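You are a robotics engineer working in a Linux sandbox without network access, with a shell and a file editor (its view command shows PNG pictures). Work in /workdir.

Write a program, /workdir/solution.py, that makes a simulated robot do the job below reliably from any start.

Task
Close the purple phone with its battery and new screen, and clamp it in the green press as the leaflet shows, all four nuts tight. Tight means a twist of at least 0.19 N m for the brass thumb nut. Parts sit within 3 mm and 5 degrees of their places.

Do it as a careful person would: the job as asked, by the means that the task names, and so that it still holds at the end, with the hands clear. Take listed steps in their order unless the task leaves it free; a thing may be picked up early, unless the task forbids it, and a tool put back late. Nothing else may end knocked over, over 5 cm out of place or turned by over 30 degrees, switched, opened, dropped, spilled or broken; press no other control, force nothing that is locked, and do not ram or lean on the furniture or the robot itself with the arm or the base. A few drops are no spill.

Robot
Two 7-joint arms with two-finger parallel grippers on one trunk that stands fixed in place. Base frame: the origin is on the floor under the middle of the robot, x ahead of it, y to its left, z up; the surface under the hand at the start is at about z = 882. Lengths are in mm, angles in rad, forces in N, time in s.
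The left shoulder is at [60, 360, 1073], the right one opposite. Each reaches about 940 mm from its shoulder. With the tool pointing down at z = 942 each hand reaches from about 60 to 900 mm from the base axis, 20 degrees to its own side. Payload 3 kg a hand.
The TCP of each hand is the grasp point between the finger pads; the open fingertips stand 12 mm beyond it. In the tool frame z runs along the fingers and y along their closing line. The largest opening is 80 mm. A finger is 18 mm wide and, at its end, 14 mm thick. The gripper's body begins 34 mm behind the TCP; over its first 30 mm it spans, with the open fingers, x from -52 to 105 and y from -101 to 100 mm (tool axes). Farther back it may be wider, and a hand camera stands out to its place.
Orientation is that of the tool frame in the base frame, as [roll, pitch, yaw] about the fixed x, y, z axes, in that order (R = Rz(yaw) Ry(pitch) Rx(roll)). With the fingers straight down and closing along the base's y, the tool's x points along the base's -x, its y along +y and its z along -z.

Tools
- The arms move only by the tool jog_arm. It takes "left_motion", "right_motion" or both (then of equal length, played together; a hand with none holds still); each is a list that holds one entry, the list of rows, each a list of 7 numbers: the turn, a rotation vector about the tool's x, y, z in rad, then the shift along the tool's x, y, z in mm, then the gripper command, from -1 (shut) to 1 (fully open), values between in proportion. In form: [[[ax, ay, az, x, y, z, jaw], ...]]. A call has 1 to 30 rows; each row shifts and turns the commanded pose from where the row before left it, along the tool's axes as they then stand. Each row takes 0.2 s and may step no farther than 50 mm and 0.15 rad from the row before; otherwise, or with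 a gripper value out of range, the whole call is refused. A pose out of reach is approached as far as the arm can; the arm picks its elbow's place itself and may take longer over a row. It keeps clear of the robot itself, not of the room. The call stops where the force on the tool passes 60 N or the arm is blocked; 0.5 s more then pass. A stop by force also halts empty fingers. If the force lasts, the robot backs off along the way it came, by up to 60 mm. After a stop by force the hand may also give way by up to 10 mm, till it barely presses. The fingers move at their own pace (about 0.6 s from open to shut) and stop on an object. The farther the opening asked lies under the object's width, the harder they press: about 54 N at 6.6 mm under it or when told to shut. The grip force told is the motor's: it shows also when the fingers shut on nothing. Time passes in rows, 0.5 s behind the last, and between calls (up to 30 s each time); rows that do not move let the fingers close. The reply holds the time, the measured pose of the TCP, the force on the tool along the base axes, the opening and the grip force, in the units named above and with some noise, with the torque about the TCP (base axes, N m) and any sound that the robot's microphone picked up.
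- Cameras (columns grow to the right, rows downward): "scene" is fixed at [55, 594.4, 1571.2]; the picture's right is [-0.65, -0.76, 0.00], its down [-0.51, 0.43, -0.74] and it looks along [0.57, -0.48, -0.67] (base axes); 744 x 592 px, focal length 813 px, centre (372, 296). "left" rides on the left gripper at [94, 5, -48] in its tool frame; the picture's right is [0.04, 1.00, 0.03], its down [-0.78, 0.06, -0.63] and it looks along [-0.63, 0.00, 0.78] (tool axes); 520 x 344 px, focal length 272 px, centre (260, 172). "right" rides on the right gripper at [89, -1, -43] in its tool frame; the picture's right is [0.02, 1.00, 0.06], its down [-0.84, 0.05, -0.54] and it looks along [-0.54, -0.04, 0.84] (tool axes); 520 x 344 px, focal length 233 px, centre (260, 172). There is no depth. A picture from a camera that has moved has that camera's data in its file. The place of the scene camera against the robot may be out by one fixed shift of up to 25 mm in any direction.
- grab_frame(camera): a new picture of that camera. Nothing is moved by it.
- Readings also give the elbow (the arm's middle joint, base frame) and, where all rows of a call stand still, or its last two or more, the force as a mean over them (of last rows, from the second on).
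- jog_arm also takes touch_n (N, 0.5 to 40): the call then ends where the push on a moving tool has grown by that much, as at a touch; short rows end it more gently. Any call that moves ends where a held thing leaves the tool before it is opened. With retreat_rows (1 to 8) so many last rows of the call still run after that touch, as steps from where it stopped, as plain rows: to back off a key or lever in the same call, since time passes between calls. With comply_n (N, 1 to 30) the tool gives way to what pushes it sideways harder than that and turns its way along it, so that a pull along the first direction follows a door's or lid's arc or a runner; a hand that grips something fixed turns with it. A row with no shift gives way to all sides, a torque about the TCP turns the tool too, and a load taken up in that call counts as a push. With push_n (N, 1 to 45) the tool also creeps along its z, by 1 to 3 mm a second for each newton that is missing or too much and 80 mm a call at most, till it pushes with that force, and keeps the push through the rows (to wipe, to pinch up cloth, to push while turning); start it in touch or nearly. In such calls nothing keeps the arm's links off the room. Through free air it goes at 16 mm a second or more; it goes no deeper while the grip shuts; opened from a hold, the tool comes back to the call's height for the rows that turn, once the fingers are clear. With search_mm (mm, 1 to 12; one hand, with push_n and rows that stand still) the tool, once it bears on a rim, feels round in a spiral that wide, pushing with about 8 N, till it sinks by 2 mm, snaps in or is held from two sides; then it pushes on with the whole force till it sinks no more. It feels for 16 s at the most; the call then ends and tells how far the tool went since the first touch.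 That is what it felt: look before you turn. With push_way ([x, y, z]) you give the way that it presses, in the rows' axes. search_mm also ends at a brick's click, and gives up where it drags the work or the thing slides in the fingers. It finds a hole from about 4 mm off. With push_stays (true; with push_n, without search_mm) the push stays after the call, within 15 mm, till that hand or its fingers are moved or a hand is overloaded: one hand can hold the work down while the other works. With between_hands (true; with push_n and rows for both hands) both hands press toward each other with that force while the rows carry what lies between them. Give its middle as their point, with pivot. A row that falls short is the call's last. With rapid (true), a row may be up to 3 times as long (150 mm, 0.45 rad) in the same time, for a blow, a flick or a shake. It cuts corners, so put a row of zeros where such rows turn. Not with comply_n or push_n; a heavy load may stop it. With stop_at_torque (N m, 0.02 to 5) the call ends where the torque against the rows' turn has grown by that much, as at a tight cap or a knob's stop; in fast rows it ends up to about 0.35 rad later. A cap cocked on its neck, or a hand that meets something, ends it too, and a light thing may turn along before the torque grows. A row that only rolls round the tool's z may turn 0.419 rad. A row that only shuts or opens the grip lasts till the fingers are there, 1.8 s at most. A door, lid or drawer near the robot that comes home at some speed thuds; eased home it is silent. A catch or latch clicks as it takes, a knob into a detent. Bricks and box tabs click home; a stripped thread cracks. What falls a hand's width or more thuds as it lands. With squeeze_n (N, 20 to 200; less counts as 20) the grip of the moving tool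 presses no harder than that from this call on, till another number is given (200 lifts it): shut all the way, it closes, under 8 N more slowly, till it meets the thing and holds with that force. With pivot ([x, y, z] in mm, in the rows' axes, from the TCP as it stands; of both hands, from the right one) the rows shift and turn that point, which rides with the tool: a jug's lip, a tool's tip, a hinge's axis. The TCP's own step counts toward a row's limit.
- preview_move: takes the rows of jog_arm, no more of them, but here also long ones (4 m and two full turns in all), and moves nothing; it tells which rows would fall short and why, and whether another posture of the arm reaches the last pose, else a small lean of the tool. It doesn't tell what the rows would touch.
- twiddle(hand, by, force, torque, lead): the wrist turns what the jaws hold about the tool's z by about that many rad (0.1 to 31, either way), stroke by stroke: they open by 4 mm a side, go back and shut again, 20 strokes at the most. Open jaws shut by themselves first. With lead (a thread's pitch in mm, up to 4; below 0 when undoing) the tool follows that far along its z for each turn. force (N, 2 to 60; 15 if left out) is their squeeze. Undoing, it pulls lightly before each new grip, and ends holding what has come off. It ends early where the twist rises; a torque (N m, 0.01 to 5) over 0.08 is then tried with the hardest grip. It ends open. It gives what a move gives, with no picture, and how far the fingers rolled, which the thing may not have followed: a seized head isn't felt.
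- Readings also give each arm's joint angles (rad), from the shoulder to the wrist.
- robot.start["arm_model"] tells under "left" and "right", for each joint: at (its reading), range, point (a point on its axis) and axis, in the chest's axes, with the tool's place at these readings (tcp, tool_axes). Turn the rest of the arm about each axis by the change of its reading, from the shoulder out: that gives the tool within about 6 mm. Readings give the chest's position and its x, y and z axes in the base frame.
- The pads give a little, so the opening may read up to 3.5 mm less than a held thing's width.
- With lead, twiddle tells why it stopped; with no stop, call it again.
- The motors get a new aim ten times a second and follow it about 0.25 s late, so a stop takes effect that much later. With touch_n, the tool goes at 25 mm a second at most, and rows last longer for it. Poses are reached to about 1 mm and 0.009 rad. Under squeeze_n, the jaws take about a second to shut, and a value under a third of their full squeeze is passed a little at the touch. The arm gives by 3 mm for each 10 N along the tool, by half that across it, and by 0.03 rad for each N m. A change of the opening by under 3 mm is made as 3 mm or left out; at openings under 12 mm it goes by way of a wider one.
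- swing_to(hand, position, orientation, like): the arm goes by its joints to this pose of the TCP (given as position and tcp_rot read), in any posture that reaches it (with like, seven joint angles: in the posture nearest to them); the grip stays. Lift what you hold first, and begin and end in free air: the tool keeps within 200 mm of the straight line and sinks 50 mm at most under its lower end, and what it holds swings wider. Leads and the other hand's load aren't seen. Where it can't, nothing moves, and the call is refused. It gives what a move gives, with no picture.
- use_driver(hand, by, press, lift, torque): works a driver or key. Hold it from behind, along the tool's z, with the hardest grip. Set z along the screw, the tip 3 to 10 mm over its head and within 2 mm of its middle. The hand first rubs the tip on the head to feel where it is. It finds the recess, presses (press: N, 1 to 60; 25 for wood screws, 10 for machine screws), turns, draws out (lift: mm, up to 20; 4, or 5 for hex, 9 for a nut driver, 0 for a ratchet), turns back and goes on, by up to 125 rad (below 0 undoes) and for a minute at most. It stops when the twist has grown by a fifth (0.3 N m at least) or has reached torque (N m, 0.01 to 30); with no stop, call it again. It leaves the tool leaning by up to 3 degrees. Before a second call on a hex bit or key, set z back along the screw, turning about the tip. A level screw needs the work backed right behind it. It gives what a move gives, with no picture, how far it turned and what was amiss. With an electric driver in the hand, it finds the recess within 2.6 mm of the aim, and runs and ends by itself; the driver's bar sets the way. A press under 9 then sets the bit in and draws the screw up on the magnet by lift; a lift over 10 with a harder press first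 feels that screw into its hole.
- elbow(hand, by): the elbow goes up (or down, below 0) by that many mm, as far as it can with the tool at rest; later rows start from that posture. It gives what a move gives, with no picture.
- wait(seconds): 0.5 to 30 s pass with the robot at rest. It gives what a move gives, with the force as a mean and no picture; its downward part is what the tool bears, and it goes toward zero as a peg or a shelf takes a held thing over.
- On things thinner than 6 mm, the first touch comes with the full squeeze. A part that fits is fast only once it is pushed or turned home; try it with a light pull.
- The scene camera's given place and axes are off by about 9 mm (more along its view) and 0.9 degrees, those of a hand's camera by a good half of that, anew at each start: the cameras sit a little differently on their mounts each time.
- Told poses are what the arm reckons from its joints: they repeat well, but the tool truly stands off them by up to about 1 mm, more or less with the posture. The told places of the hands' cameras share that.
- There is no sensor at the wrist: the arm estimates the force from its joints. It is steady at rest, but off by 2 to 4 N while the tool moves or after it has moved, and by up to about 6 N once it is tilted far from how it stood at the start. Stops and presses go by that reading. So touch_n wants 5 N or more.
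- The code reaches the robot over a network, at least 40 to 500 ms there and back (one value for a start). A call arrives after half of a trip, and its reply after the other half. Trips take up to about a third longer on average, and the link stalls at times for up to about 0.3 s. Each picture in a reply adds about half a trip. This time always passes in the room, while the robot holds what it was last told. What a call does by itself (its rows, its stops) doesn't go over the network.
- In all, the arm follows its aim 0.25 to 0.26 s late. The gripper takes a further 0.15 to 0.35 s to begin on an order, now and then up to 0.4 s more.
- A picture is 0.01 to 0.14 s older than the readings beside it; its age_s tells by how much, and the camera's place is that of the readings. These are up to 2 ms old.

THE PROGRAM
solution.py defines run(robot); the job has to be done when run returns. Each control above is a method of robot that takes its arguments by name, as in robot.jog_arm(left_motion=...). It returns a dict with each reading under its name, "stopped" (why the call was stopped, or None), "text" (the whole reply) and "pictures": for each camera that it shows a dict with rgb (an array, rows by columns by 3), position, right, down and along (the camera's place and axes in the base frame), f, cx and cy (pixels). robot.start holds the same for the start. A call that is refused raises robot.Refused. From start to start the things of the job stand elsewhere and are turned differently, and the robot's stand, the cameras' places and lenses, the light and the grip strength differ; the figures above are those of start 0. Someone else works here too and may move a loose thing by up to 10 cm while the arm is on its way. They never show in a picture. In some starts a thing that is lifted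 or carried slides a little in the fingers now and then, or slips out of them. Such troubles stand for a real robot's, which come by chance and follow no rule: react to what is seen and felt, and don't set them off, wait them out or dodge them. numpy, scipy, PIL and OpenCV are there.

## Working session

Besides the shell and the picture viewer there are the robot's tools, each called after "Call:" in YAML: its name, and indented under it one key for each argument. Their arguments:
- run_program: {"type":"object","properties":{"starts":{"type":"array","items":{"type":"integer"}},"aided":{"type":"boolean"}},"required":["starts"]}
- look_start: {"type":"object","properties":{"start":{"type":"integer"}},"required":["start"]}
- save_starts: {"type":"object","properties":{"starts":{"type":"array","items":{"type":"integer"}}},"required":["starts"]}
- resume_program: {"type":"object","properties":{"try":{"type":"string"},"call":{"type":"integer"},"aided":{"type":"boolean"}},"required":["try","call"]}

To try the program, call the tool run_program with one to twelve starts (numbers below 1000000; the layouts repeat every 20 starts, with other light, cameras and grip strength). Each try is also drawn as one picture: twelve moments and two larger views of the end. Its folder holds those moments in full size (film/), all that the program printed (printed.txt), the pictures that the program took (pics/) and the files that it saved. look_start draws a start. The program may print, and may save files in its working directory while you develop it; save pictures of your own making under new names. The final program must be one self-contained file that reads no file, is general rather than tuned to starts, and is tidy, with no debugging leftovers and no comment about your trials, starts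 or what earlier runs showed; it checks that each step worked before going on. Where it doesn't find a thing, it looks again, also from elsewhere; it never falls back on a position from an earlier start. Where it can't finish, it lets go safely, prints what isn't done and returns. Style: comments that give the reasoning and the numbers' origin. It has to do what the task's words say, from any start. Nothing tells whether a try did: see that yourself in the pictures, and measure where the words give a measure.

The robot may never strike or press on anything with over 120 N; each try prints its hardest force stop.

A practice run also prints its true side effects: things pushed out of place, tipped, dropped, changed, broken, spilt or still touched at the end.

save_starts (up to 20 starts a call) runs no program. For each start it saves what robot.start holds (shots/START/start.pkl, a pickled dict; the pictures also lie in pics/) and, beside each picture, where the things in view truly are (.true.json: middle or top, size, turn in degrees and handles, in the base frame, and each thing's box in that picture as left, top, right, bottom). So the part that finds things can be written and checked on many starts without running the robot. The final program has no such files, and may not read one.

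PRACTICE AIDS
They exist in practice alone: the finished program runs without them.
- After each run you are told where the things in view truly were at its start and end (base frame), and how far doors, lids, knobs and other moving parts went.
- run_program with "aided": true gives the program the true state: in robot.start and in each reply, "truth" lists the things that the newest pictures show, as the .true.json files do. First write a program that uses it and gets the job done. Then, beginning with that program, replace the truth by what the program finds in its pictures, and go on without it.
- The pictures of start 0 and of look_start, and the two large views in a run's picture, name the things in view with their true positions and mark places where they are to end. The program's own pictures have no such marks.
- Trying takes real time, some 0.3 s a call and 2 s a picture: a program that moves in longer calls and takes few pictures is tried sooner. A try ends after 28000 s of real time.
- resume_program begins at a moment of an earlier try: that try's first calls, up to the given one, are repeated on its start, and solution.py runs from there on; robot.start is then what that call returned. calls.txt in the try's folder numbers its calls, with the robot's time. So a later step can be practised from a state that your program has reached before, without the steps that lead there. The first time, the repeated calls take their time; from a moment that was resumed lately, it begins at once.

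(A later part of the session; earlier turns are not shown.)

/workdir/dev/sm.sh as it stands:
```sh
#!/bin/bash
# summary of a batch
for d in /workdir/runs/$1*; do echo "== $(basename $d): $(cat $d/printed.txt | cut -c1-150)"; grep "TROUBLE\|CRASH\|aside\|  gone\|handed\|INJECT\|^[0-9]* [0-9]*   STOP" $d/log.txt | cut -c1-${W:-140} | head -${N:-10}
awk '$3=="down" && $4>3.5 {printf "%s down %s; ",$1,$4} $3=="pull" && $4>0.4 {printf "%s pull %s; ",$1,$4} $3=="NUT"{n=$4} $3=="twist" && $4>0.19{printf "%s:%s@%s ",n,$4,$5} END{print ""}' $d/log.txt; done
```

```bash
cd /workdir && N=20 bash dev/sm.sh 037; grep -n "ADD nut" runs/037_start156/log.txt | head -3; awk '/ADD nut/{f=1} f' runs/037_start156/log.txt | cut -c1-220 | head -90
```

```text
== 037_start156: Not done, the phone is not clamped: a nut could not be put in: the nut is not where it was.
212 323   STOP stopped in row 10 (right hand): the held thing left the tool; the commanded pose is now the measured one
212 323 TROUBLE the right arm did not get where it was sent (stopped in row 10 (right hand): the held thing left the tool; the commanded pos
231 348 TROUBLE the nut is not where it was
237 354 TROUBLE the nut is not where it was
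243 360 TROUBLE the nut is not where it was
261 385 TROUBLE the nut is not where it was
279 409 TROUBLE the nut is not where it was
285 415 TROUBLE the nut is not where it was
303 440 TROUBLE the nut is not where it was

== 037_start205: The phone is closed and clamped, all four nuts are tight.
1:0.25@4.90 1:0.42@4.94 3:0.33@4.97 0:0.62@5.10 1:0.20@4.95 1:0.34@4.97 2:0.54@5.04 3:0.44@5.02 
== 037_start213: The phone is closed and clamped, all four nuts are tight.
0:0.49@4.54 1:0.34@3.79 1:0.27@3.80 1:0.27@3.81 1:0.27@3.83 1:0.30@3.84 2:0.63@4.57 3:0.20@4.61 3:0.25@4.62 3:0.22@4.63 3:0.26@4.65 3:0.34@4.66 1:0.35@3.87 3:0.33@4.67 
== 037_start215: The phone is closed and clamped, all four nuts are tight.
48 70   STOP stopped in row 10 (right hand): the held thing left the tool; the commanded pose is now the measured one
48 down 6.03; 1:0.35@5.02 0:0.30@5.08 0:0.29@5.11 0:0.27@5.12 0:0.55@5.13 1:0.22@5.04 1:0.43@5.06 2:0.32@5.12 2:0.21@5.15 2:0.47@5.17 3:0.27@5.01 3:0.30@5.02 3:0.39@5.03 
316:202 305 ADD nut
335:215 326 ADD nut
358:233 350 ADD nut
202 305 ADD nut
.203 308   go left <380.0 500.2 1204.1 h-0.0 t0.0> [0.0 0.2 0.3] [3.6 1.0 -0.6]
.204 309   swing left [-0.2 -0.7 -0.1 2.3 -0.1 1.5 -0.3] [0.1 -0.2 -0.2 -0.0 2.0 -0.0]
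.205 313   go right <449.9 255.5 1018.1 h13.7 t0.0> [0.5 1.2 -1.4] [-1.3 -2.9 0.4]
.206 313   confirm nut 1 0.91 0.99 <456.6 257.6 888.1 h0.0 t0.0>
.206 313   confirm nut 1 0.97 0.99 <560.8 236.7 884.9 h-0.0 t0.0>
.206 313   confirm nut 1 0.98 0.97 <526.6 204.9 886.7 h0.0 t0.0>
.206 313   confirm nut 1 0.95 0.99 <514.0 254.2 886.9 h-0.0 t0.0>
206 313   grasp <456.6 257.6 904.1 h10.0 t0.0> clear 8.57 room 97.14 merit 9.94
.207 315   go right <456.6 257.6 942.1 h10.0 t0.0> [-0.5 -0.5 -0.3] [-0.3 -2.8 -0.9]
208 315   lies [0.91, 0.94] <456.3 257.8 889.0 h0.0 t0.0> TRUE 456 257 889 h168 t0
209 318   short -0.85 [-0.5 0.4 0.8 0.9 -2.8 -0.9] [-0.3 0.0 -0.2]
210 319   gripped 25.40 27.51 39.30
.211 320   go right <456.3 257.8 915.0 h10.0 t0.0> [0.1 0.5 0.6] [-4.3 3.2 -0.9]
212 323   STOP stopped in row 10 (right hand): the held thing left the tool; the commanded pose is now the measured one
.212 323   go right <433.5 248.6 991.3 h37.8 t0.2> [-0.0 0.0 0.0] [0.0 -0.0 -0.0]
212 323 TROUBLE the right arm did not get where it was sent (stopped in row 10 (right hand): the held thing left the tool; the commanded pose is now the measured one)
.214 326   go right <329.9 147.6 1019.8 h13.7 t0.0> [-0.1 -0.4 0.3] [-1.3 2.1 2.4]
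215 326   press 0.88 [0.0 0.1 0.0 -0.0 -0.0 0.8] <340.7 150.3 884.1 h13.7 t0.2> TRUE 341 150 884 h14 t0
215 326 ADD nut
.216 327   go right <335.5 87.3 1078.9 h13.7 t5.7> [0.0 0.7 0.3] [-0.2 -0.9 -1.9]
.217 327   confirm nut 1 0.28 0.64 <420.4 289.4 888.1 h0.0 t0.0>
.218 330   go right <290.4 271.8 1079.3 h13.7 t5.7> [-0.5 -0.3 0.2] [-0.2 1.1 -1.9]
.219 330   confirm nut 1 0.42 0.83 <420.0 292.0 887.4 h0.0 t0.0>
.220 332   go right <500.6 127.6 1079.4 h13.7 t5.7> [0.5 -0.4 -0.3] [1.0 1.1 -1.9]
.221 332   confirm nut 1 0.28 0.68 <418.7 292.3 884.6 h-0.0 t0.0>
.222 336   go right <380.0 -380.0 1204.1 h-0.0 t0.0> [0.9 0.6 -0.1] [0.9 -3.7 2.8]
.223 337   swing right [-0.1 -0.8 0.1 2.4 0.0 1.5 -0.1] [0.1 0.3 -0.0 3.0 2.0 -0.0]
.224 339   go left <455.5 312.2 1079.7 h13.7 t5.7> [-0.3 0.1 0.3] [-0.3 1.0 -3.0]
.225 339   confirm nut 1 0.53 0.93 <420.3 292.1 880.7 h0.0 t0.0>
.225 339   found nut <420.3 292.1 880.7 h0.0 t0.0> TRUE 418 295 881 h-122 t129
.226 341   go left <380.0 500.3 1204.1 h-0.0 t0.0> [0.8 0.2 -0.0] [-3.6 -3.0 -0.6]
.227 342   swing left [-0.3 -0.7 -0.1 2.4 -0.1 1.5 -0.3] [-0.5 -0.2 0.2 -0.0 0.0 -1.0]
.228 346   go right <414.6 290.7 1011.3 h13.7 t0.0> [-0.1 0.3 -2.5] [0.8 -0.9 3.2]
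.229 346   confirm nut 1 0.50 0.95 <425.4 294.2 877.8 h-0.0 t0.0>
.230 348   go right <414.6 220.7 1011.3 h13.7 t0.0> [-0.4 0.2 0.8] [0.9 -2.9 3.2]
.231 348   confirm nut 2 0.38 0.81 <425.6 294.2 877.5 h-0.0 t0.0>
.231 348   confirm nut 1 0.53 0.94 <424.0 293.8 880.3 h0.0 t0.0>
.231 348   found nut <424.0 293.8 880.3 h0.0 t0.0> TRUE 418 295 881 h-122 t129
231 348 TROUBLE the nut is not where it was
.232 350   go right <329.9 147.6 1019.8 h13.7 t0.0> [-0.2 -0.7 0.2] [-6.3 -1.9 -7.8]
233 350   press 0.92 [-0.0 -0.0 0.0 0.0 -0.0 0.1] <340.7 150.3 884.1 h13.7 t0.2> TRUE 341 150 884 h14 t0
233 350 ADD nut
.234 352   go right <418.3 292.4 1010.8 h13.7 t0.0> [-0.2 0.3 -0.6] [4.8 0.1 3.3]
.235 352   confirm nut 1 0.52 0.96 <424.7 294.0 877.6 h0.0 t0.0>
.236 354   go right <419.0 222.6 1008.2 h13.7 t0.0> [0.5 0.1 0.5] [2.8 0.1 0.3]
.237 354   confirm nut 2 0.34 0.80 <424.1 293.9 879.2 h0.0 t0.0>
.237 354   confirm nut 1 0.52 0.94 <423.6 293.7 879.8 h0.0 t0.0>
.237 354   found nut <423.6 293.7 879.8 h0.0 t0.0> TRUE 418 295 881 h-122 t129
237 354 TROUBLE the nut is not where it was
.238 356   go right <329.9 147.6 1019.8 h13.7 t0.0> [-0.6 0.1 -0.1] [-6.3 -1.9 -3.7]
239 356   press 0.87 [-0.1 -0.1 0.0 0.0 -0.0 0.4] <340.6 150.1 884.1 h13.8 t0.2> TRUE 341 150 884 h14 t0
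239 356 ADD nut
.240 358   go right <417.9 292.3 1010.4 h13.8 t0.0> [0.5 0.5 0.3] [4.9 3.1 -3.3]
.241 358   confirm nut 1 0.50 0.95 <424.7 294.4 877.7 h0.0 t0.0>
.242 360   go right <417.9 222.3 1010.4 h13.8 t0.0> [0.1 -1.1 0.0] [0.8 -1.9 -1.3]
.243 360   confirm nut 2 0.35 0.82 <424.7 294.4 878.3 h0.0 t0.0>
.243 360   confirm nut 1 0.47 0.93 <423.1 294.0 881.0 h0.0 t0.0>
.243 360   confirm nut 1 0.11 0.37 <503.3 209.6 888.2 h0.0 t0.0>
243 360 TROUBLE the nut is not where it was
.244 362   go right <329.8 147.5 1019.8 h13.8 t0.0> [0.3 0.8 -0.2] [0.8 -3.9 -3.3]
245 362   press 0.86 [-0.1 -0.0 0.0 0.0 -0.0 -0.3] <340.6 150.1 884.1 h13.7 t0.2> TRUE 341 150 884 h14 t0
245 362 ADD nut
.246 363   go right <335.3 87.0 1078.9 h13.7 t5.7> [-0.3 -0.2 -0.2] [-5.7 1.1 3.3]
.247 363   confirm nut 1 0.33 0.67 <420.7 290.8 887.0 h0.0 t0.0>
.248 365   go right <290.2 271.6 1079.3 h13.7 t5.7> [0.1 0.2 1.0] [-4.7 1.1 3.3]
.249 365   confirm nut 1 0.42 0.83 <419.7 292.0 887.5 h0.0 t0.0>
.250 368   go right <500.4 127.4 1079.4 h13.7 t5.7> [-0.1 -0.8 -1.0] [-2.7 1.1 3.3]
.251 368   confirm nut 1 0.33 0.69 <418.8 293.1 883.6 h-0.0 t0.0>
.252 372   go right <380.0 -380.0 1204.1 h-0.0 t0.0> [0.6 0.1 -0.3] [-4.3 2.3 0.8]
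.253 373   swing right [-0.1 -0.8 0.0 2.4 0.0 1.5 -0.1] [0.1 -0.1 -0.3 4.0 2.0 0.0]
.254 375   go left <455.3 312.0 1079.7 h13.7 t5.7> [0.2 0.1 -0.0] [-1.8 1.0 2.2]
.255 375   confirm nut 1 0.53 0.93 <420.2 292.3 881.3 h0.0 t0.0>
.255 375   found nut <420.2 292.3 881.3 h0.0 t0.0> TRUE 418 295 881 h-122 t129
.256 378   go left <380.0 500.1 1204.1 h-0.0 t0.0> [0.8 0.1 0.2] [-1.6 0.0 -3.6]
.257 379   swing left [-0.3 -0.7 -0.1 2.4 -0.1 1.5 -0.3] [0.0 -0.1 -0.0 -0.0 -0.0 2.0]
.258 383   go right <414.5 290.9 1011.9 h13.7 t0.0> [-1.1 1.2 -3.2] [-2.3 -4.9 1.4]
.259 383   confirm nut 1 0.52 0.94 <424.7 294.1 878.4 h-0.0 t0.0>
.260 385   go right <418.9 222.7 1008.9 h13.7 t0.0> [0.8 -0.5 0.7] [-4.3 -4.9 1.4]
.261 385   confirm nut 2 0.36 0.81 <424.7 294.1 878.7 h-0.0 t0.0>
.261 385   confirm nut 1 0.45 0.92 <423.3 293.7 881.0 h0.0 t0.0>
261 385 TROUBLE the nut is not where it was
.262 387   go right <329.7 147.4 1019.8 h13.7 t0.0> [-0.7 0.2 -0.2] [-4.3 -6.9 1.4]
263 387   press 0.83 [-0.0 0.0 0.0 -0.0 -0.0 0.5] <340.5 150.1 884.1 h13.8 t0.2> TRUE 341 150 884 h14 t0
263 387 ADD nut
.264 388   go right <335.3 87.0 1078.9 h13.8 t5.7> [0.1 -0.0 -0.6] [-4.4 3.1 0.8]
.265 388   confirm nut 1 0.38 0.67 <421.2 290.8 886.9 h0.0 t0.0>
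.266 390   go right <290.1 271.6 1079.3 h13.8 t5.7> [0.5 -0.3 1.3] [2.7 -1.9 1.8]
.267 390   confirm nut 1 0.44 0.85 <419.9 291.7 887.5 h-0.0 t0.0>
.268 393   go right <500.4 127.5 1079.4 h13.8 t5.7> [-1.0 0.5 -0.2] [-0.1 1.1 -0.2]
```

View /workdir/runs/037_start156/film.png

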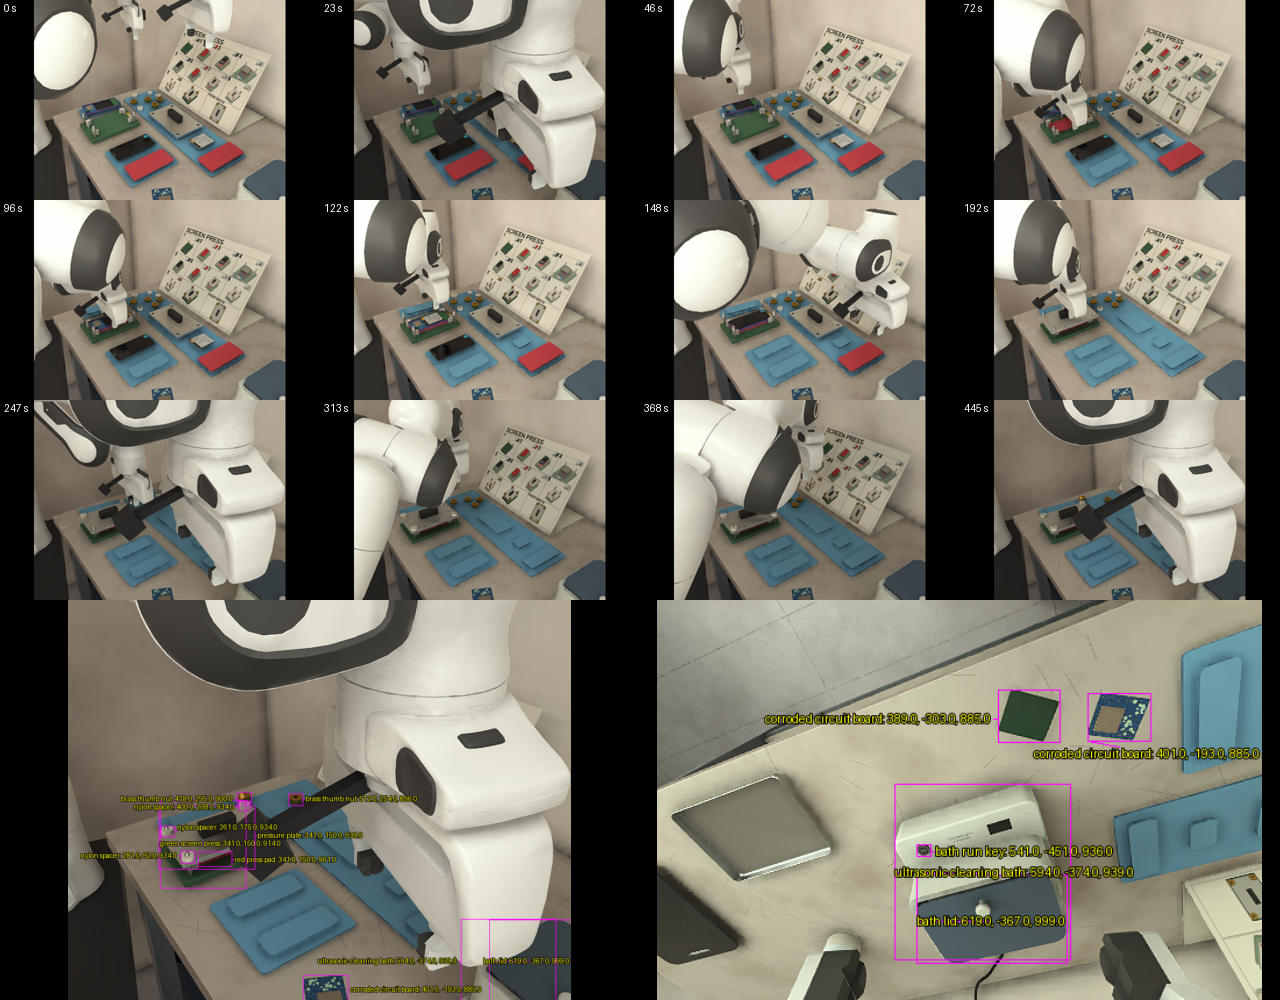

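```bash
cd /workdir && cat src/30_vision.py
```

```text
# ------------------------------------------------------------------ seeing

FINGERTIP = 12.0  # beyond the TCP


def hand_solids(opening):
    """Camera, body, cable box and fingers in the tool frame, from the robot's description."""
    boxes = [([95, 0, -60], [22, 22, 24]), ([0, 0, -64], [28, 101, 30]), ([-40, 0, -58], [12, 25, 22])]
    for side in (1, -1):
        boxes.append(([0, side * (opening / 2 + 7), 2], [9.5, 7, 10]))
        boxes.append(([0, side * (opening / 2 + 14), -21], [11, 14, 13]))
    return [(np.array(middle, float), np.array(half, float), 0.0) for middle, half in boxes]


def ramp(value, low, high):
    return np.clip((value - low) / (high - low), 0, 1)


class Eye:
    """What has been learnt about one camera."""

    def __init__(self):
        self.error = np.eye(4)  # its true pose in the frame of its told pose
        self.grey = None  # the colour in which it shows the bench


class Shot:
    """One picture, with colours relative to the bench's, and the hand that took it."""

    def __init__(self, picture, eye, tool, opening, bias=np.eye(4)):
        self.eye, self.tool, self.opening = eye, tool, opening
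        self.told = np.eye(4)
        self.told[:3] = np.stack([picture[key] for key in ("right", "down", "along", "position")], axis=1)
        self.told = bias @ self.told
        self.focal = picture["f"]
        self.centre = np.array([picture["cx"], picture["cy"]]) - 0.5  # pixel 0 spans 0 to 1
        rgb = cv2.GaussianBlur(np.asarray(picture["rgb"], np.float32), (0, 0), 0.6)
        if eye.grey is None:
            eye.grey = self._bench_colour(rgb)
        self.rgb = rgb / eye.grey
        self.sway = np.zeros(6)  # the arm's own error in this posture, while several shots are fitted together
        self._colours = None

    @staticmethod
    def _bench_colour(rgb):
        """Most of a wide view is bench, wall and paper: the commonest hue is grey under this light."""
        pixels = rgb.reshape(-1, 3)[::7] + 1
        pixels = pixels[pixels.sum(1) > np.percentile(pixels.sum(1), 40)]
        hues = pixels / pixels.sum(1, keepdims=True)
        spread = np.linalg.norm(hues - np.median(hues, axis=0), axis=1)
        return np.median(pixels[spread < np.median(spread)], axis=0)

    @property
    def camera(self):
        return self.told @ self.eye.error @ from_step(self.sway)

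    def pixels(self, points):
        seen = inward(self.camera, points)
        return self.centre + self.focal * seen[..., :2] / np.maximum(seen[..., 2:], 1)

    def inside(self, pixels, margin):
        return np.all((pixels > margin) & (pixels < np.array(self.rgb.shape[1::-1]) - 1 - margin), axis=-1)

    def shows(self, points):
        """Which points are in the picture and not behind the hand."""
        seen = self.inside(self.pixels(points), 3)
        seen[seen] = ~hidden_by(hand_solids(self.opening)[1:], inward(self.tool, points[seen]),
                                inward(self.tool, self.camera[:3, 3]), 1.0).any(1)
        return seen

    def colour(self, name):
        """For each pixel, from 0 to 1, how clearly it has the named colour."""
        if self._colours is None:
            red, green, blue = np.moveaxis(self.rgb, -1, 0)
            most, least = self.rgb.max(-1), self.rgb.min(-1)
            size = most + 0.15  # keeps the grain of dark pixels from passing for a hue
            neutral = ramp((most - least) / size, 0.36, 0.22)
            self._colours = {
                "red": ramp((red - green) / size, 0.3, 0.45) * ramp((green - blue) / size, 0.2, 0.1),
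                "yellow": ramp((np.minimum(red, green) - blue) / size, 0.12, 0.24),
                "green": ramp((green - np.maximum(red, 0.92 * blue)) / size, 0.05, 0.13)
                * ramp((green - blue) / size, 0.0, 0.05),
                "blue": ramp((np.minimum(blue, 1.25 * green) - red) / size, 0.15, 0.28)
                * ramp((blue - green) / size, -0.06, 0.0),
                "purple": ramp((np.minimum(1.15 * red, blue) - green) / size, 0.03, 0.12)
                * ramp((blue - green) / size, 0.08, 0.16),
                "dark": ramp(most, 0.7, 0.5) * ramp((most - least) / size, 0.3, 0.18),
                "pale": neutral * ramp(most, 0.55, 0.75),
                "white": ramp(np.log(least + 0.1), np.log(0.3), np.log(2.0)),
            }
        return self._colours[name]


def sample(image, pixels, outside=cv2.BORDER_REPLICATE):
    pixels = np.ascontiguousarray(pixels, np.float32)
    return cv2.remap(image, pixels, None, cv2.INTER_LINEAR, borderMode=outside)


def hidden_by(solids, points, viewpoint, grow):
    """For each point and solid: does the solid's box cut the line from the point to the viewpoint?"""
    middles = np.array([middle for middle, _, _ in solids])
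    halves = np.array([half for _, half, _ in solids]) + grow
    ways = unit(viewpoint - points)[:, None] + 1e-9
    one, other = (middles - halves - points[:, None]) / ways, (middles + halves - points[:, None]) / ways
    enter, leave = np.minimum(one, other).max(-1), np.maximum(one, other).min(-1)
    return (leave > np.maximum(enter, 1.5)) & (enter < np.linalg.norm(viewpoint - points, axis=1)[:, None])


# How far a pose may be off, along and about the thing's own x, y and z.
LYING = np.array([15, 15, 6, 0.002, 0.002, 0.3])
ANYHOW = np.array([15, 15, 15, 0.4, 0.4, 0.4])
STANDING = np.array([0.3, 0.3, 0.02, 0.0001, 0.0001, 0.003])
PUSHED = np.array([8, 8, 0.02, 0.0001, 0.0001, 0.08])
HELD = np.array([1, 1, 0.1, 0.003, 0.02, 0.01])
HELD_ROUND = np.array([0.15, 0.3, 2, 0.0001, 0.0001, 0.0001])
SLID = np.array([5, 0.5, 3, 0.005, 0.2, 0.01])
SWAY = np.array([0.25] * 3 + [0.001] * 3)  # a told tool pose is true to about 1 mm at worst
MOUNT = np.array([5, 5, 12, 0.012, 0.012, 0.012])  # a hand camera's told place; it is worst along the view
# How far an edge is sought (pixels), round by round.
FAR, WIDE, NARROW = (30, 22), (14, 10, 7, 5, 3.5, 2.5, 2), (6, 4, 3, 2, 2)
LEAFLET_GAP, LEAFLET_LEAN = 15.0, 0.4  # the leaflet leans back from just behind the long mat
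TIPPED = 0.2  # a round part that leans more than this cannot be taken along its axis


class Scene:
    """The things found so far, and the means to find and measure them."""

    def __init__(self):
        self.scale, self.scale_doubt = 0.97, 0.05  # until the press is measured
        self.things, self.pedestals = [], []
        self.bench = 880.0  # the height of its top: as the task tells it, until the press is measured
        self.back = shift(x=1000)  # on the far edge of the long mat, with x toward the leaflet

    def solids(self, thing):
        return [(middle * self.scale, half * self.scale, corner * self.scale)
                for middle, half, corner in thing.model.solids]

    def middle(self, thing):
        return outward(thing.pose, UP * thing.model.height * self.scale / 2)

    def leaning(self, thing, lean):
        """The pose that the thing would have, with its middle where it is, if it leant so from level."""
        foot = shift(z=-thing.model.height * self.scale / 2)
        return shift(*self.middle(thing)) @ turn(z=heading(thing.pose)) @ lean @ foot

    def loose(self, model):
        return [thing for thing in self.things if thing.model is model and thing.loose]

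    def missing(self, model):
        return KIT[model] - sum(thing.model is model for thing in self.things)

    def _in_sight(self, thing, shot, points):
        """Which of the thing's points are in the picture, and neither behind the hand nor behind another thing."""
        seen = shot.shows(points)
        for other in self.things:
            if other is not thing and level_distance(other.pose, thing.pose) < 160:
                viewpoint = inward(other.pose, shot.camera[:3, 3])
                seen[seen] = ~hidden_by(self.solids(other), inward(other.pose, points[seen]), viewpoint, 0).any(1)
        return seen

    def _visible_edges(self, thing, shot):
        """The model's edge points that this shot shows, with their tangents, normals and tints."""
        axis, tangent, faces, least, bevel, tint, owner = np.split(thing.model.edges, [3, 6, 9, 10, 11, 14], axis=1)
        viewpoint = shot.camera[:3, 3]
        normal = unit(np.cross(tangent, inward(thing.pose, viewpoint) - axis * self.scale))
        local = (axis + bevel * normal) * self.scale
        keep = np.flatnonzero((normal * faces).sum(1) > least[:, 0])
        keep = keep[self._in_sight(thing, shot, outward(thing.pose, local[keep]))]
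        own = hidden_by(self.solids(thing), local[keep] + 0.6 * normal[keep], inward(thing.pose, viewpoint), 0)
        own[np.arange(len(keep)), owner[keep, 0].astype(int)] = False
        keep = keep[~own.any(1)]
        return local[keep], tangent[keep], normal[keep], tint[keep]

    def _match_edges(self, thing, shot, reach):
        """Seeks each visible edge across its run. Gives its point, the way sought and the miss (NaN: none found)."""
        local, tangent, normal, tint = self._visible_edges(thing, shot)
        if not len(local):
            return local, np.zeros((0, 2)), np.zeros(0)
        pixels, ahead, outside = (shot.pixels(outward(thing.pose, local + d)) for d in (0, tangent, normal))
        along = unit(ahead - pixels)
        across = along[:, ::-1] * [1, -1]
        across *= np.sign((across * (outside - pixels)).sum(1, keepdims=True))
        offsets = np.arange(-reach - 1, reach + 1.1, 0.5)
        line = pixels[:, None] + offsets[:, None] * across[:, None]
        profile = sum(sample(shot.rgb, line + side * along[:, None]) for side in (-1, 0, 1)) / 3
        change = profile[:, :-2] - profile[:, 2:]
        strength = np.where(tint.any(1)[:, None], (change * tint[:, None]).sum(2), np.linalg.norm(change, axis=2))
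        before, here, after = strength[:, :-2], strength[:, 1:-1], strength[:, 2:]
        offsets = offsets[2:-2]
        # Grain makes steps of up to 0.03 of the bench's brightness per pixel.
        merit = here * ((here >= before) & (here > after) & (here > 0.035)) * np.exp(-2 * (offsets / reach) ** 2)
        best = np.arange(len(local)), merit.argmax(1)
        bend = np.minimum(before[best] - 2 * here[best] + after[best], -1e-6)
        miss = offsets[best[1]] + 0.25 * (before[best] - after[best]) / bend
        return local, across, np.where(merit[best] > 0, miss, np.nan)

    def _edge_equations(self, thing, shot, reach):
        """The misses, and how they change with the thing's pose, the camera's pose and the scale."""
        local, across, miss = self._match_edges(thing, shot, reach)
        found = np.isfinite(miss)
        local, across, miss = local[found], across[found], miss[found]
        relative = np.linalg.inv(shot.camera) @ thing.pose
        seen = outward(relative, local)
        slope = np.c_[across, -(across * seen[:, :2]).sum(1) / seen[:, 2]] * shot.focal / seen[:, 2:]
        own = slope @ relative[:3, :3]
        return miss, np.c_[own, np.cross(local, own)], -np.c_[slope, np.cross(seen, slope)], (own * local).sum(1)

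    def fit(self, thing, shots, doubt, reaches=WIDE, calibrate=False):
        """Moves the thing's pose onto the edges in the shots; `calibrate` also fits the camera's mount and the scale.

        Unknowns: the pose (6), the mount (6), the scale (1), and each shot's sway (6 each).
        Returns the share of the visible edges that lie within a pixel of the model.
        """
        eye, first = shots[0].eye, thing.pose
        fixed = 1e-6
        doubts = np.r_[doubt[:5], doubt[5] if thing.model.symmetry else fixed,
                       np.r_[MOUNT, self.scale_doubt] if calibrate else [fixed] * 7,
                       np.tile(SWAY if len(shots) > 1 else [fixed] * 6, len(shots))]
        for reach in reaches:
            rows, misses = [], []
            for index, shot in enumerate(shots):
                miss, by_pose, by_camera, by_scale = self._edge_equations(thing, shot, reach)
                row = np.zeros((len(miss), len(doubts)))
                row[:, :13] = np.c_[by_pose, by_camera, by_scale]
                row[:, 13 + 6 * index:19 + 6 * index] = by_camera
                rows.append(row * doubts)
                misses.append(miss)
            rows, misses = np.vstack(rows), np.concatenate(misses)
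            strain = np.r_[step_between(first, thing.pose), step_between(np.eye(4), eye.error) * calibrate, 0,
                           np.concatenate([shot.sway for shot in shots])] / doubts
            step = np.zeros(len(doubts))
            for spread in np.array([1, 0.5, 0.3, 0.25]) * reach:  # Cauchy weights shed the wrong matches
                weighted = rows.T / (1 + ((misses - rows @ step) / spread) ** 2) ** 2
                step = np.linalg.solve(weighted @ rows + np.eye(len(doubts)), weighted @ misses - strain)
            step *= doubts
            thing.pose = thing.pose @ from_step(step[:6])
            if calibrate:
                eye.error = eye.error @ from_step(step[6:12])
                self.scale *= 1 + step[12]
            for index, shot in enumerate(shots):
                shot.sway = shot.sway + step[13 + 6 * index:19 + 6 * index]
        share = self.edge_share(thing, shots)
        for shot in shots:
            shot.sway = np.zeros(6)
        return share

    def refit(self, thing, shots, share, starts, doubt, reaches=WIDE):
        """After a poor fit, tries again from other poses and with more freedom. Only a clear gain is kept."""
        if share < 0.75:
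            least, best = max(share + 0.15, 0.65), thing.pose
            for thing.pose in starts:
                tried = self.fit(thing, shots, doubt, reaches)
                if tried > least:
                    share, least, best = tried, tried, thing.pose
                    note("  refit", thing.model.name, share, best, level=1)
            thing.pose = best
        return share

    def line_up(self, thing, shot):
        """Finds the thing in this shot alone, and sways the shot's camera until it shows the thing at its pose.

        A wide search from one guess could take the edge of a mat for the thing's. Tells whether it was found.
        """
        def starts():
            yield from (known @ shift(x, y) for x in range(-16, 17, 8) for y in range(-16, 17, 8))
            yield from self.candidates(thing.model, shot, self.bench, 2, [])

        known = thing.pose
        share = self.refit(thing, [shot], self.fit(thing, [shot], LYING), starts(), LYING, WIDE[1:])
        shot.sway = step_between(shot.camera, known @ np.linalg.inv(thing.pose) @ shot.camera) * (share > 0.6)
        thing.pose = known
        return share > 0.6

    def move_press(self, change):
        """Notes that the press has moved, with all that is in it."""
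        for thing in self.things:
            if not thing.loose:
                thing.pose = change @ thing.pose

    def catch_up(self, landmark, shot):
        """Follows the press by its landmark, if that has gone farther than it could by its play on the studs."""
        def starts():
            yield from ((known, NARROW), (known, WIDE))
            for pose in self.candidates(landmark.model, shot, known[2, 3], 2, []):
                swing = wrap(heading(pose) - heading(known), landmark.model.symmetry)
                yield shift(*pose[:3, 3]) @ turn(z=swing) @ shift(*-known[:3, 3]) @ known, WIDE

        known, best, least = landmark.pose, landmark.pose, 0.55
        for start, reaches in starts():
            self.move_press(start @ np.linalg.inv(landmark.pose))
            share = self.fit(landmark, [shot], PUSHED, reaches)
            if share > least:
                best, least = landmark.pose, share + 0.05
            landmark.pose = start
            if share > 0.75:
                break
        step = step_between(known, best)
        note("  caught", landmark.model.name, least - 0.05, step * [1, 1, 1, 1e3, 1e3, 1e3], level=1)
        far = np.hypot(*step[:2]) + abs(step[5]) * landmark.model.length / 2 > 3.5
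        self.move_press((best if far else known) @ np.linalg.inv(landmark.pose))

    def edge_share(self, thing, shots):
        misses = np.concatenate([self._match_edges(thing, shot, 2)[2] for shot in shots])
        return np.sum(np.abs(misses) < 1) / max(len(misses), 30)

    def belies(self, thing, shot, count, share):
        """Whether the shot ought to show that many of the thing's edge points, and shows less than that share."""
        return len(self._visible_edges(thing, shot)[0]) > count and self.edge_share(thing, [shot]) < share

    def colour_match(self, thing, shot):
        """How well the colours at the thing's pose suit it (1 at best), and the share of it that is in sight."""
        pose = thing.pose if thing.model.symmetry else self.leaning(thing, turn())  # a blob, however it lies
        match, sight = 0.0, []
        for colour, weight, points in thing.model.patches:
            points = outward(pose, points * self.scale)
            seen = self._in_sight(thing, shot, points)
            if seen.any():
                match += weight * sample(shot.colour(colour), shot.pixels(points[seen])[None]).mean()
            if weight > 0:
                sight.append(seen.mean())
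        return match, min(sight)

    def colour_matches(self, thing, shots):
        """The matches, 1 at most, in those shots that have the thing in sight."""
        return [min(match, 1) for match, sight in (self.colour_match(thing, shot) for shot in shots) if sight > 0.4]

    def candidates(self, model, shot, foot, count, others):
        """The likeliest poses at this height, clear of the others: the colour patches are slid over a plan view."""
        cell = np.clip(model.length / 35, 1.5, 3.5)
        camera = shot.camera[:3, 3]
        radius = 1.7 * (camera[2] - foot)  # flatter views than 30 degrees tell too little
        ticks = np.arange(-radius, radius, cell)
        grid = np.stack(np.meshgrid(camera[0] + ticks, camera[1] + ticks, [foot], indexing="ij"), -1)[:, :, 0]
        seen = shot.shows(grid.reshape(-1, 3)).reshape(grid.shape[:2]) & (inward(self.back, grid)[..., 0] < 45)
        if not seen.any():
            return []
        left, top, columns, rows = cv2.boundingRect(seen.astype(np.uint8))
        grid, seen = grid[top:top + rows, left:left + columns], seen[top:top + rows, left:left + columns]
        border = int(np.hypot(model.length + 30, model.width + 30) / 2 / cell) + 4
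        headings = np.arange(0, model.symmetry, 0.12) if model.symmetry else [0.0]
        scores = np.zeros((len(headings), rows, columns), np.float32)
        for colour, weight, points in model.patches:
            points = points[:24 if model.symmetry else None] * self.scale
            layer = sample(shot.colour(colour), shot.pixels(grid + UP * points[0, 2]))
            layer *= weight / len(points)
            layer[~seen] = unseen = layer[seen].mean()
            layer = np.pad(layer, border, constant_values=unseen)
            for score, angle in zip(scores, headings):
                for row, column, _ in np.rint(outward(turn(z=angle), points) / cell).astype(int) + border:
                    score += layer[row:row + rows, column:column + columns]
        best, poses = scores.max(0) * seen * (inward(self.back, grid)[..., 0] < LEAFLET_GAP), []
        while len(poses) < count and best.max() > 0.2:
            row, column = np.unravel_index(best.argmax(), best.shape)
            if self.clearance(grid[row, column][None] + UP * model.height / 2, others) > min(model.width / 4, 8):
                poses.append(shift(*grid[row, column]) @ turn(z=headings[scores[:, row, column].argmax()]))
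            best[np.linalg.norm(grid - grid[row, column], axis=-1) < 0.8 * model.width] = 0
        return poses

    def measure(self, thing, shots, reaches=WIDE):
        """Fits a loose thing. Whether it lies askew or upside down can only be told from several shots."""
        starts = []
        if len(shots) > 1:
            leans = [turn(lean * np.cos(way), lean * np.sin(way)) for way in np.arange(8) * np.pi / 4
                     for lean in ((0.3,) if thing.model.symmetry else (0.7, 1.5))]
            starts = [self.leaning(thing, lean) for lean in [turn()] + leans + [DOWN] * (thing.model is NUT)]
        share = self.fit(thing, shots, LYING if tilt(thing.pose) < 0.03 else ANYHOW, reaches)
        return self.refit(thing, shots, share, starts, ANYHOW)

    def confirm(self, thing, shots, reaches=WIDE):
        """Measures the thing and tells how well its edges and colours show: 0, with its pose unchanged, if not."""
        before = thing.pose
        share = self.measure(thing, shots, reaches)
        match = np.mean(self.colour_matches(thing, shots) or 0)
        note("  confirm", thing.model.name, len(shots), share, match, thing.pose, level=1)
        if share > 0.5 and share * match > (0.4 if tilt(thing.pose) < 1 else 0.25):  # on edge it shows less colour
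            return share * match
        thing.pose = before
        return 0

    def refresh(self, shot):
        """Forgets the loose things that a close shot shows to be gone, and looks in it for those that are missing."""
        for thing in [thing for thing in self.things if thing.loose and level_distance(thing.pose, shot.camera) < 200]:
            match, sight = self.colour_match(thing, shot)
            if sight > 0.9 and match < 0.3 and not self.confirm(thing, [shot]):
                note("  gone", thing.model.name, thing.pose, match, truth=thing)
                self.things.remove(thing)
        for model in KIT:
            self.find(model, shot)

    def find(self, model, shot):
        """Looks for the missing parts of this kind, at the height at which they are laid out."""
        if not self.missing(model):
            return
        foot = self.bench + (0 if model is PRESS else PEDESTAL - 1 if model.symmetry else MAT - 1)
        for pose in self.candidates(model, shot, foot, self.missing(model) + 2, self.things):
            thing = Thing(model, pose)
            if self.missing(model) and self.confirm(thing, [shot], WIDE if model.symmetry else NARROW):
                if self.clearance(self.middle(thing)[None], self.things) > 2:
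                    note("  found", model.name, thing.pose, truth=thing, level=1)
                    self.things.append(thing)

    def find_fallen(self, model, shots):
        """Looks for one part that may lie any way up, from the bare bench to the top of the pressure plate."""
        alike, guesses = [thing for thing in self.things if thing.model is model], []
        for shot in shots:
            viewpoint = shot.camera[:3, 3]
            for height in (3, 18, 33, 48):
                for pose in self.candidates(model, shot, self.bench + height, KIT[model] + 1, []):
                    way = unit(self.middle(Thing(model, pose)) - viewpoint)
                    if all(np.linalg.norm(np.cross(way, self.middle(known) - viewpoint)) > 16 for known in alike):
                        guesses.append(Thing(model, pose))
        # Only at its true height do the shots agree on its place.
        guesses.sort(key=lambda thing: -np.mean(self.colour_matches(thing, shots) + [0]))
        best, least, tried = [], 0, []
        for thing in guesses:
            middle = self.middle(thing)
            if len(tried) < 5 and all(np.linalg.norm(middle - other) > 10 for other in tried):
                tried.append(middle)
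                shots.sort(key=lambda shot: (~shot.shows(middle[None])[0], level_distance(thing.pose, shot.camera)))
                merit = self.confirm(thing, shots[:3])
                note("  fallen", model.name, merit, thing.pose, truth=thing)
                if merit > least and self.clearance(self.middle(thing)[None], alike) > 2:
                    best, least = [thing], merit
        self.things += best

    def leave_pedestal(self, thing):
        """Notes the pedestal that a flat part is first taken from."""
        model = PEDESTALS.get(thing.model)
        known = [pedestal for pedestal in self.pedestals if pedestal.model is model]
        if model and len(known) < sum(other.model is thing.model and not other.loose for other in self.things):
            self.pedestals.append(Thing(model, shift(*thing.pose[:3, 3]) @ turn(z=heading(thing.pose))))

    def find_back(self, press, shots):
        """Finds the far edge of the long mat: the longest straight run of blue that ends away from the press."""
        grid = outward(press.pose, np.moveaxis(np.mgrid[100:450:2, -550:300:2, 5:6], 0, -1)[:, :, 0])
        points = []
        for shot in shots:
            seen = shot.shows(grid.reshape(-1, 3)).reshape(grid.shape[:2])
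            blue = sample(shot.colour("blue"), shot.pixels(grid)) > 0.5
            points.append(grid[:-1][blue[:-1] & ~blue[1:] & seen[1:]])
        points, most = np.vstack(points), 75  # 150 mm at least
        for angle in heading(press.pose) + np.arange(-0.5, 0.5, 0.01):
            counts, bounds = np.histogram(inward(turn(z=angle), points)[:, 0], np.arange(0, 1200, 2))
            counts = np.convolve(counts, np.ones(3), "same")
            if counts.max() > most:
                most, self.back = counts.max(), turn(z=angle) @ shift(x=bounds[counts.argmax()] + 1)
        note("back", self.back, most, inward(self.back, press.pose[:3, 3]))

    def clearance(self, points, things):
        """The least distance of the points from these things, which count as reaching down to the bench."""
        least = np.inf
        for thing in things:
            local = inward(thing.pose, points)
            local = local[np.linalg.norm(local, axis=1) < thing.model.length * 0.7 + 30]
            for middle, half, corner in self.solids(thing) if len(local) else ():
                beside = rounded_distance(local[:, :2] - middle[:2], half[:2], corner)
                least = min(least, np.maximum(beside, local[:, 2] - middle[2] - half[2]).min())
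        return least

    def room(self, points):
        """The least distance of the points from the leaflet."""
        local = inward(self.back, points) - [LEAFLET_GAP, 0, self.bench]
        return (local @ [-np.cos(LEAFLET_LEAN), 0, np.sin(LEAFLET_LEAN)]).min()
```

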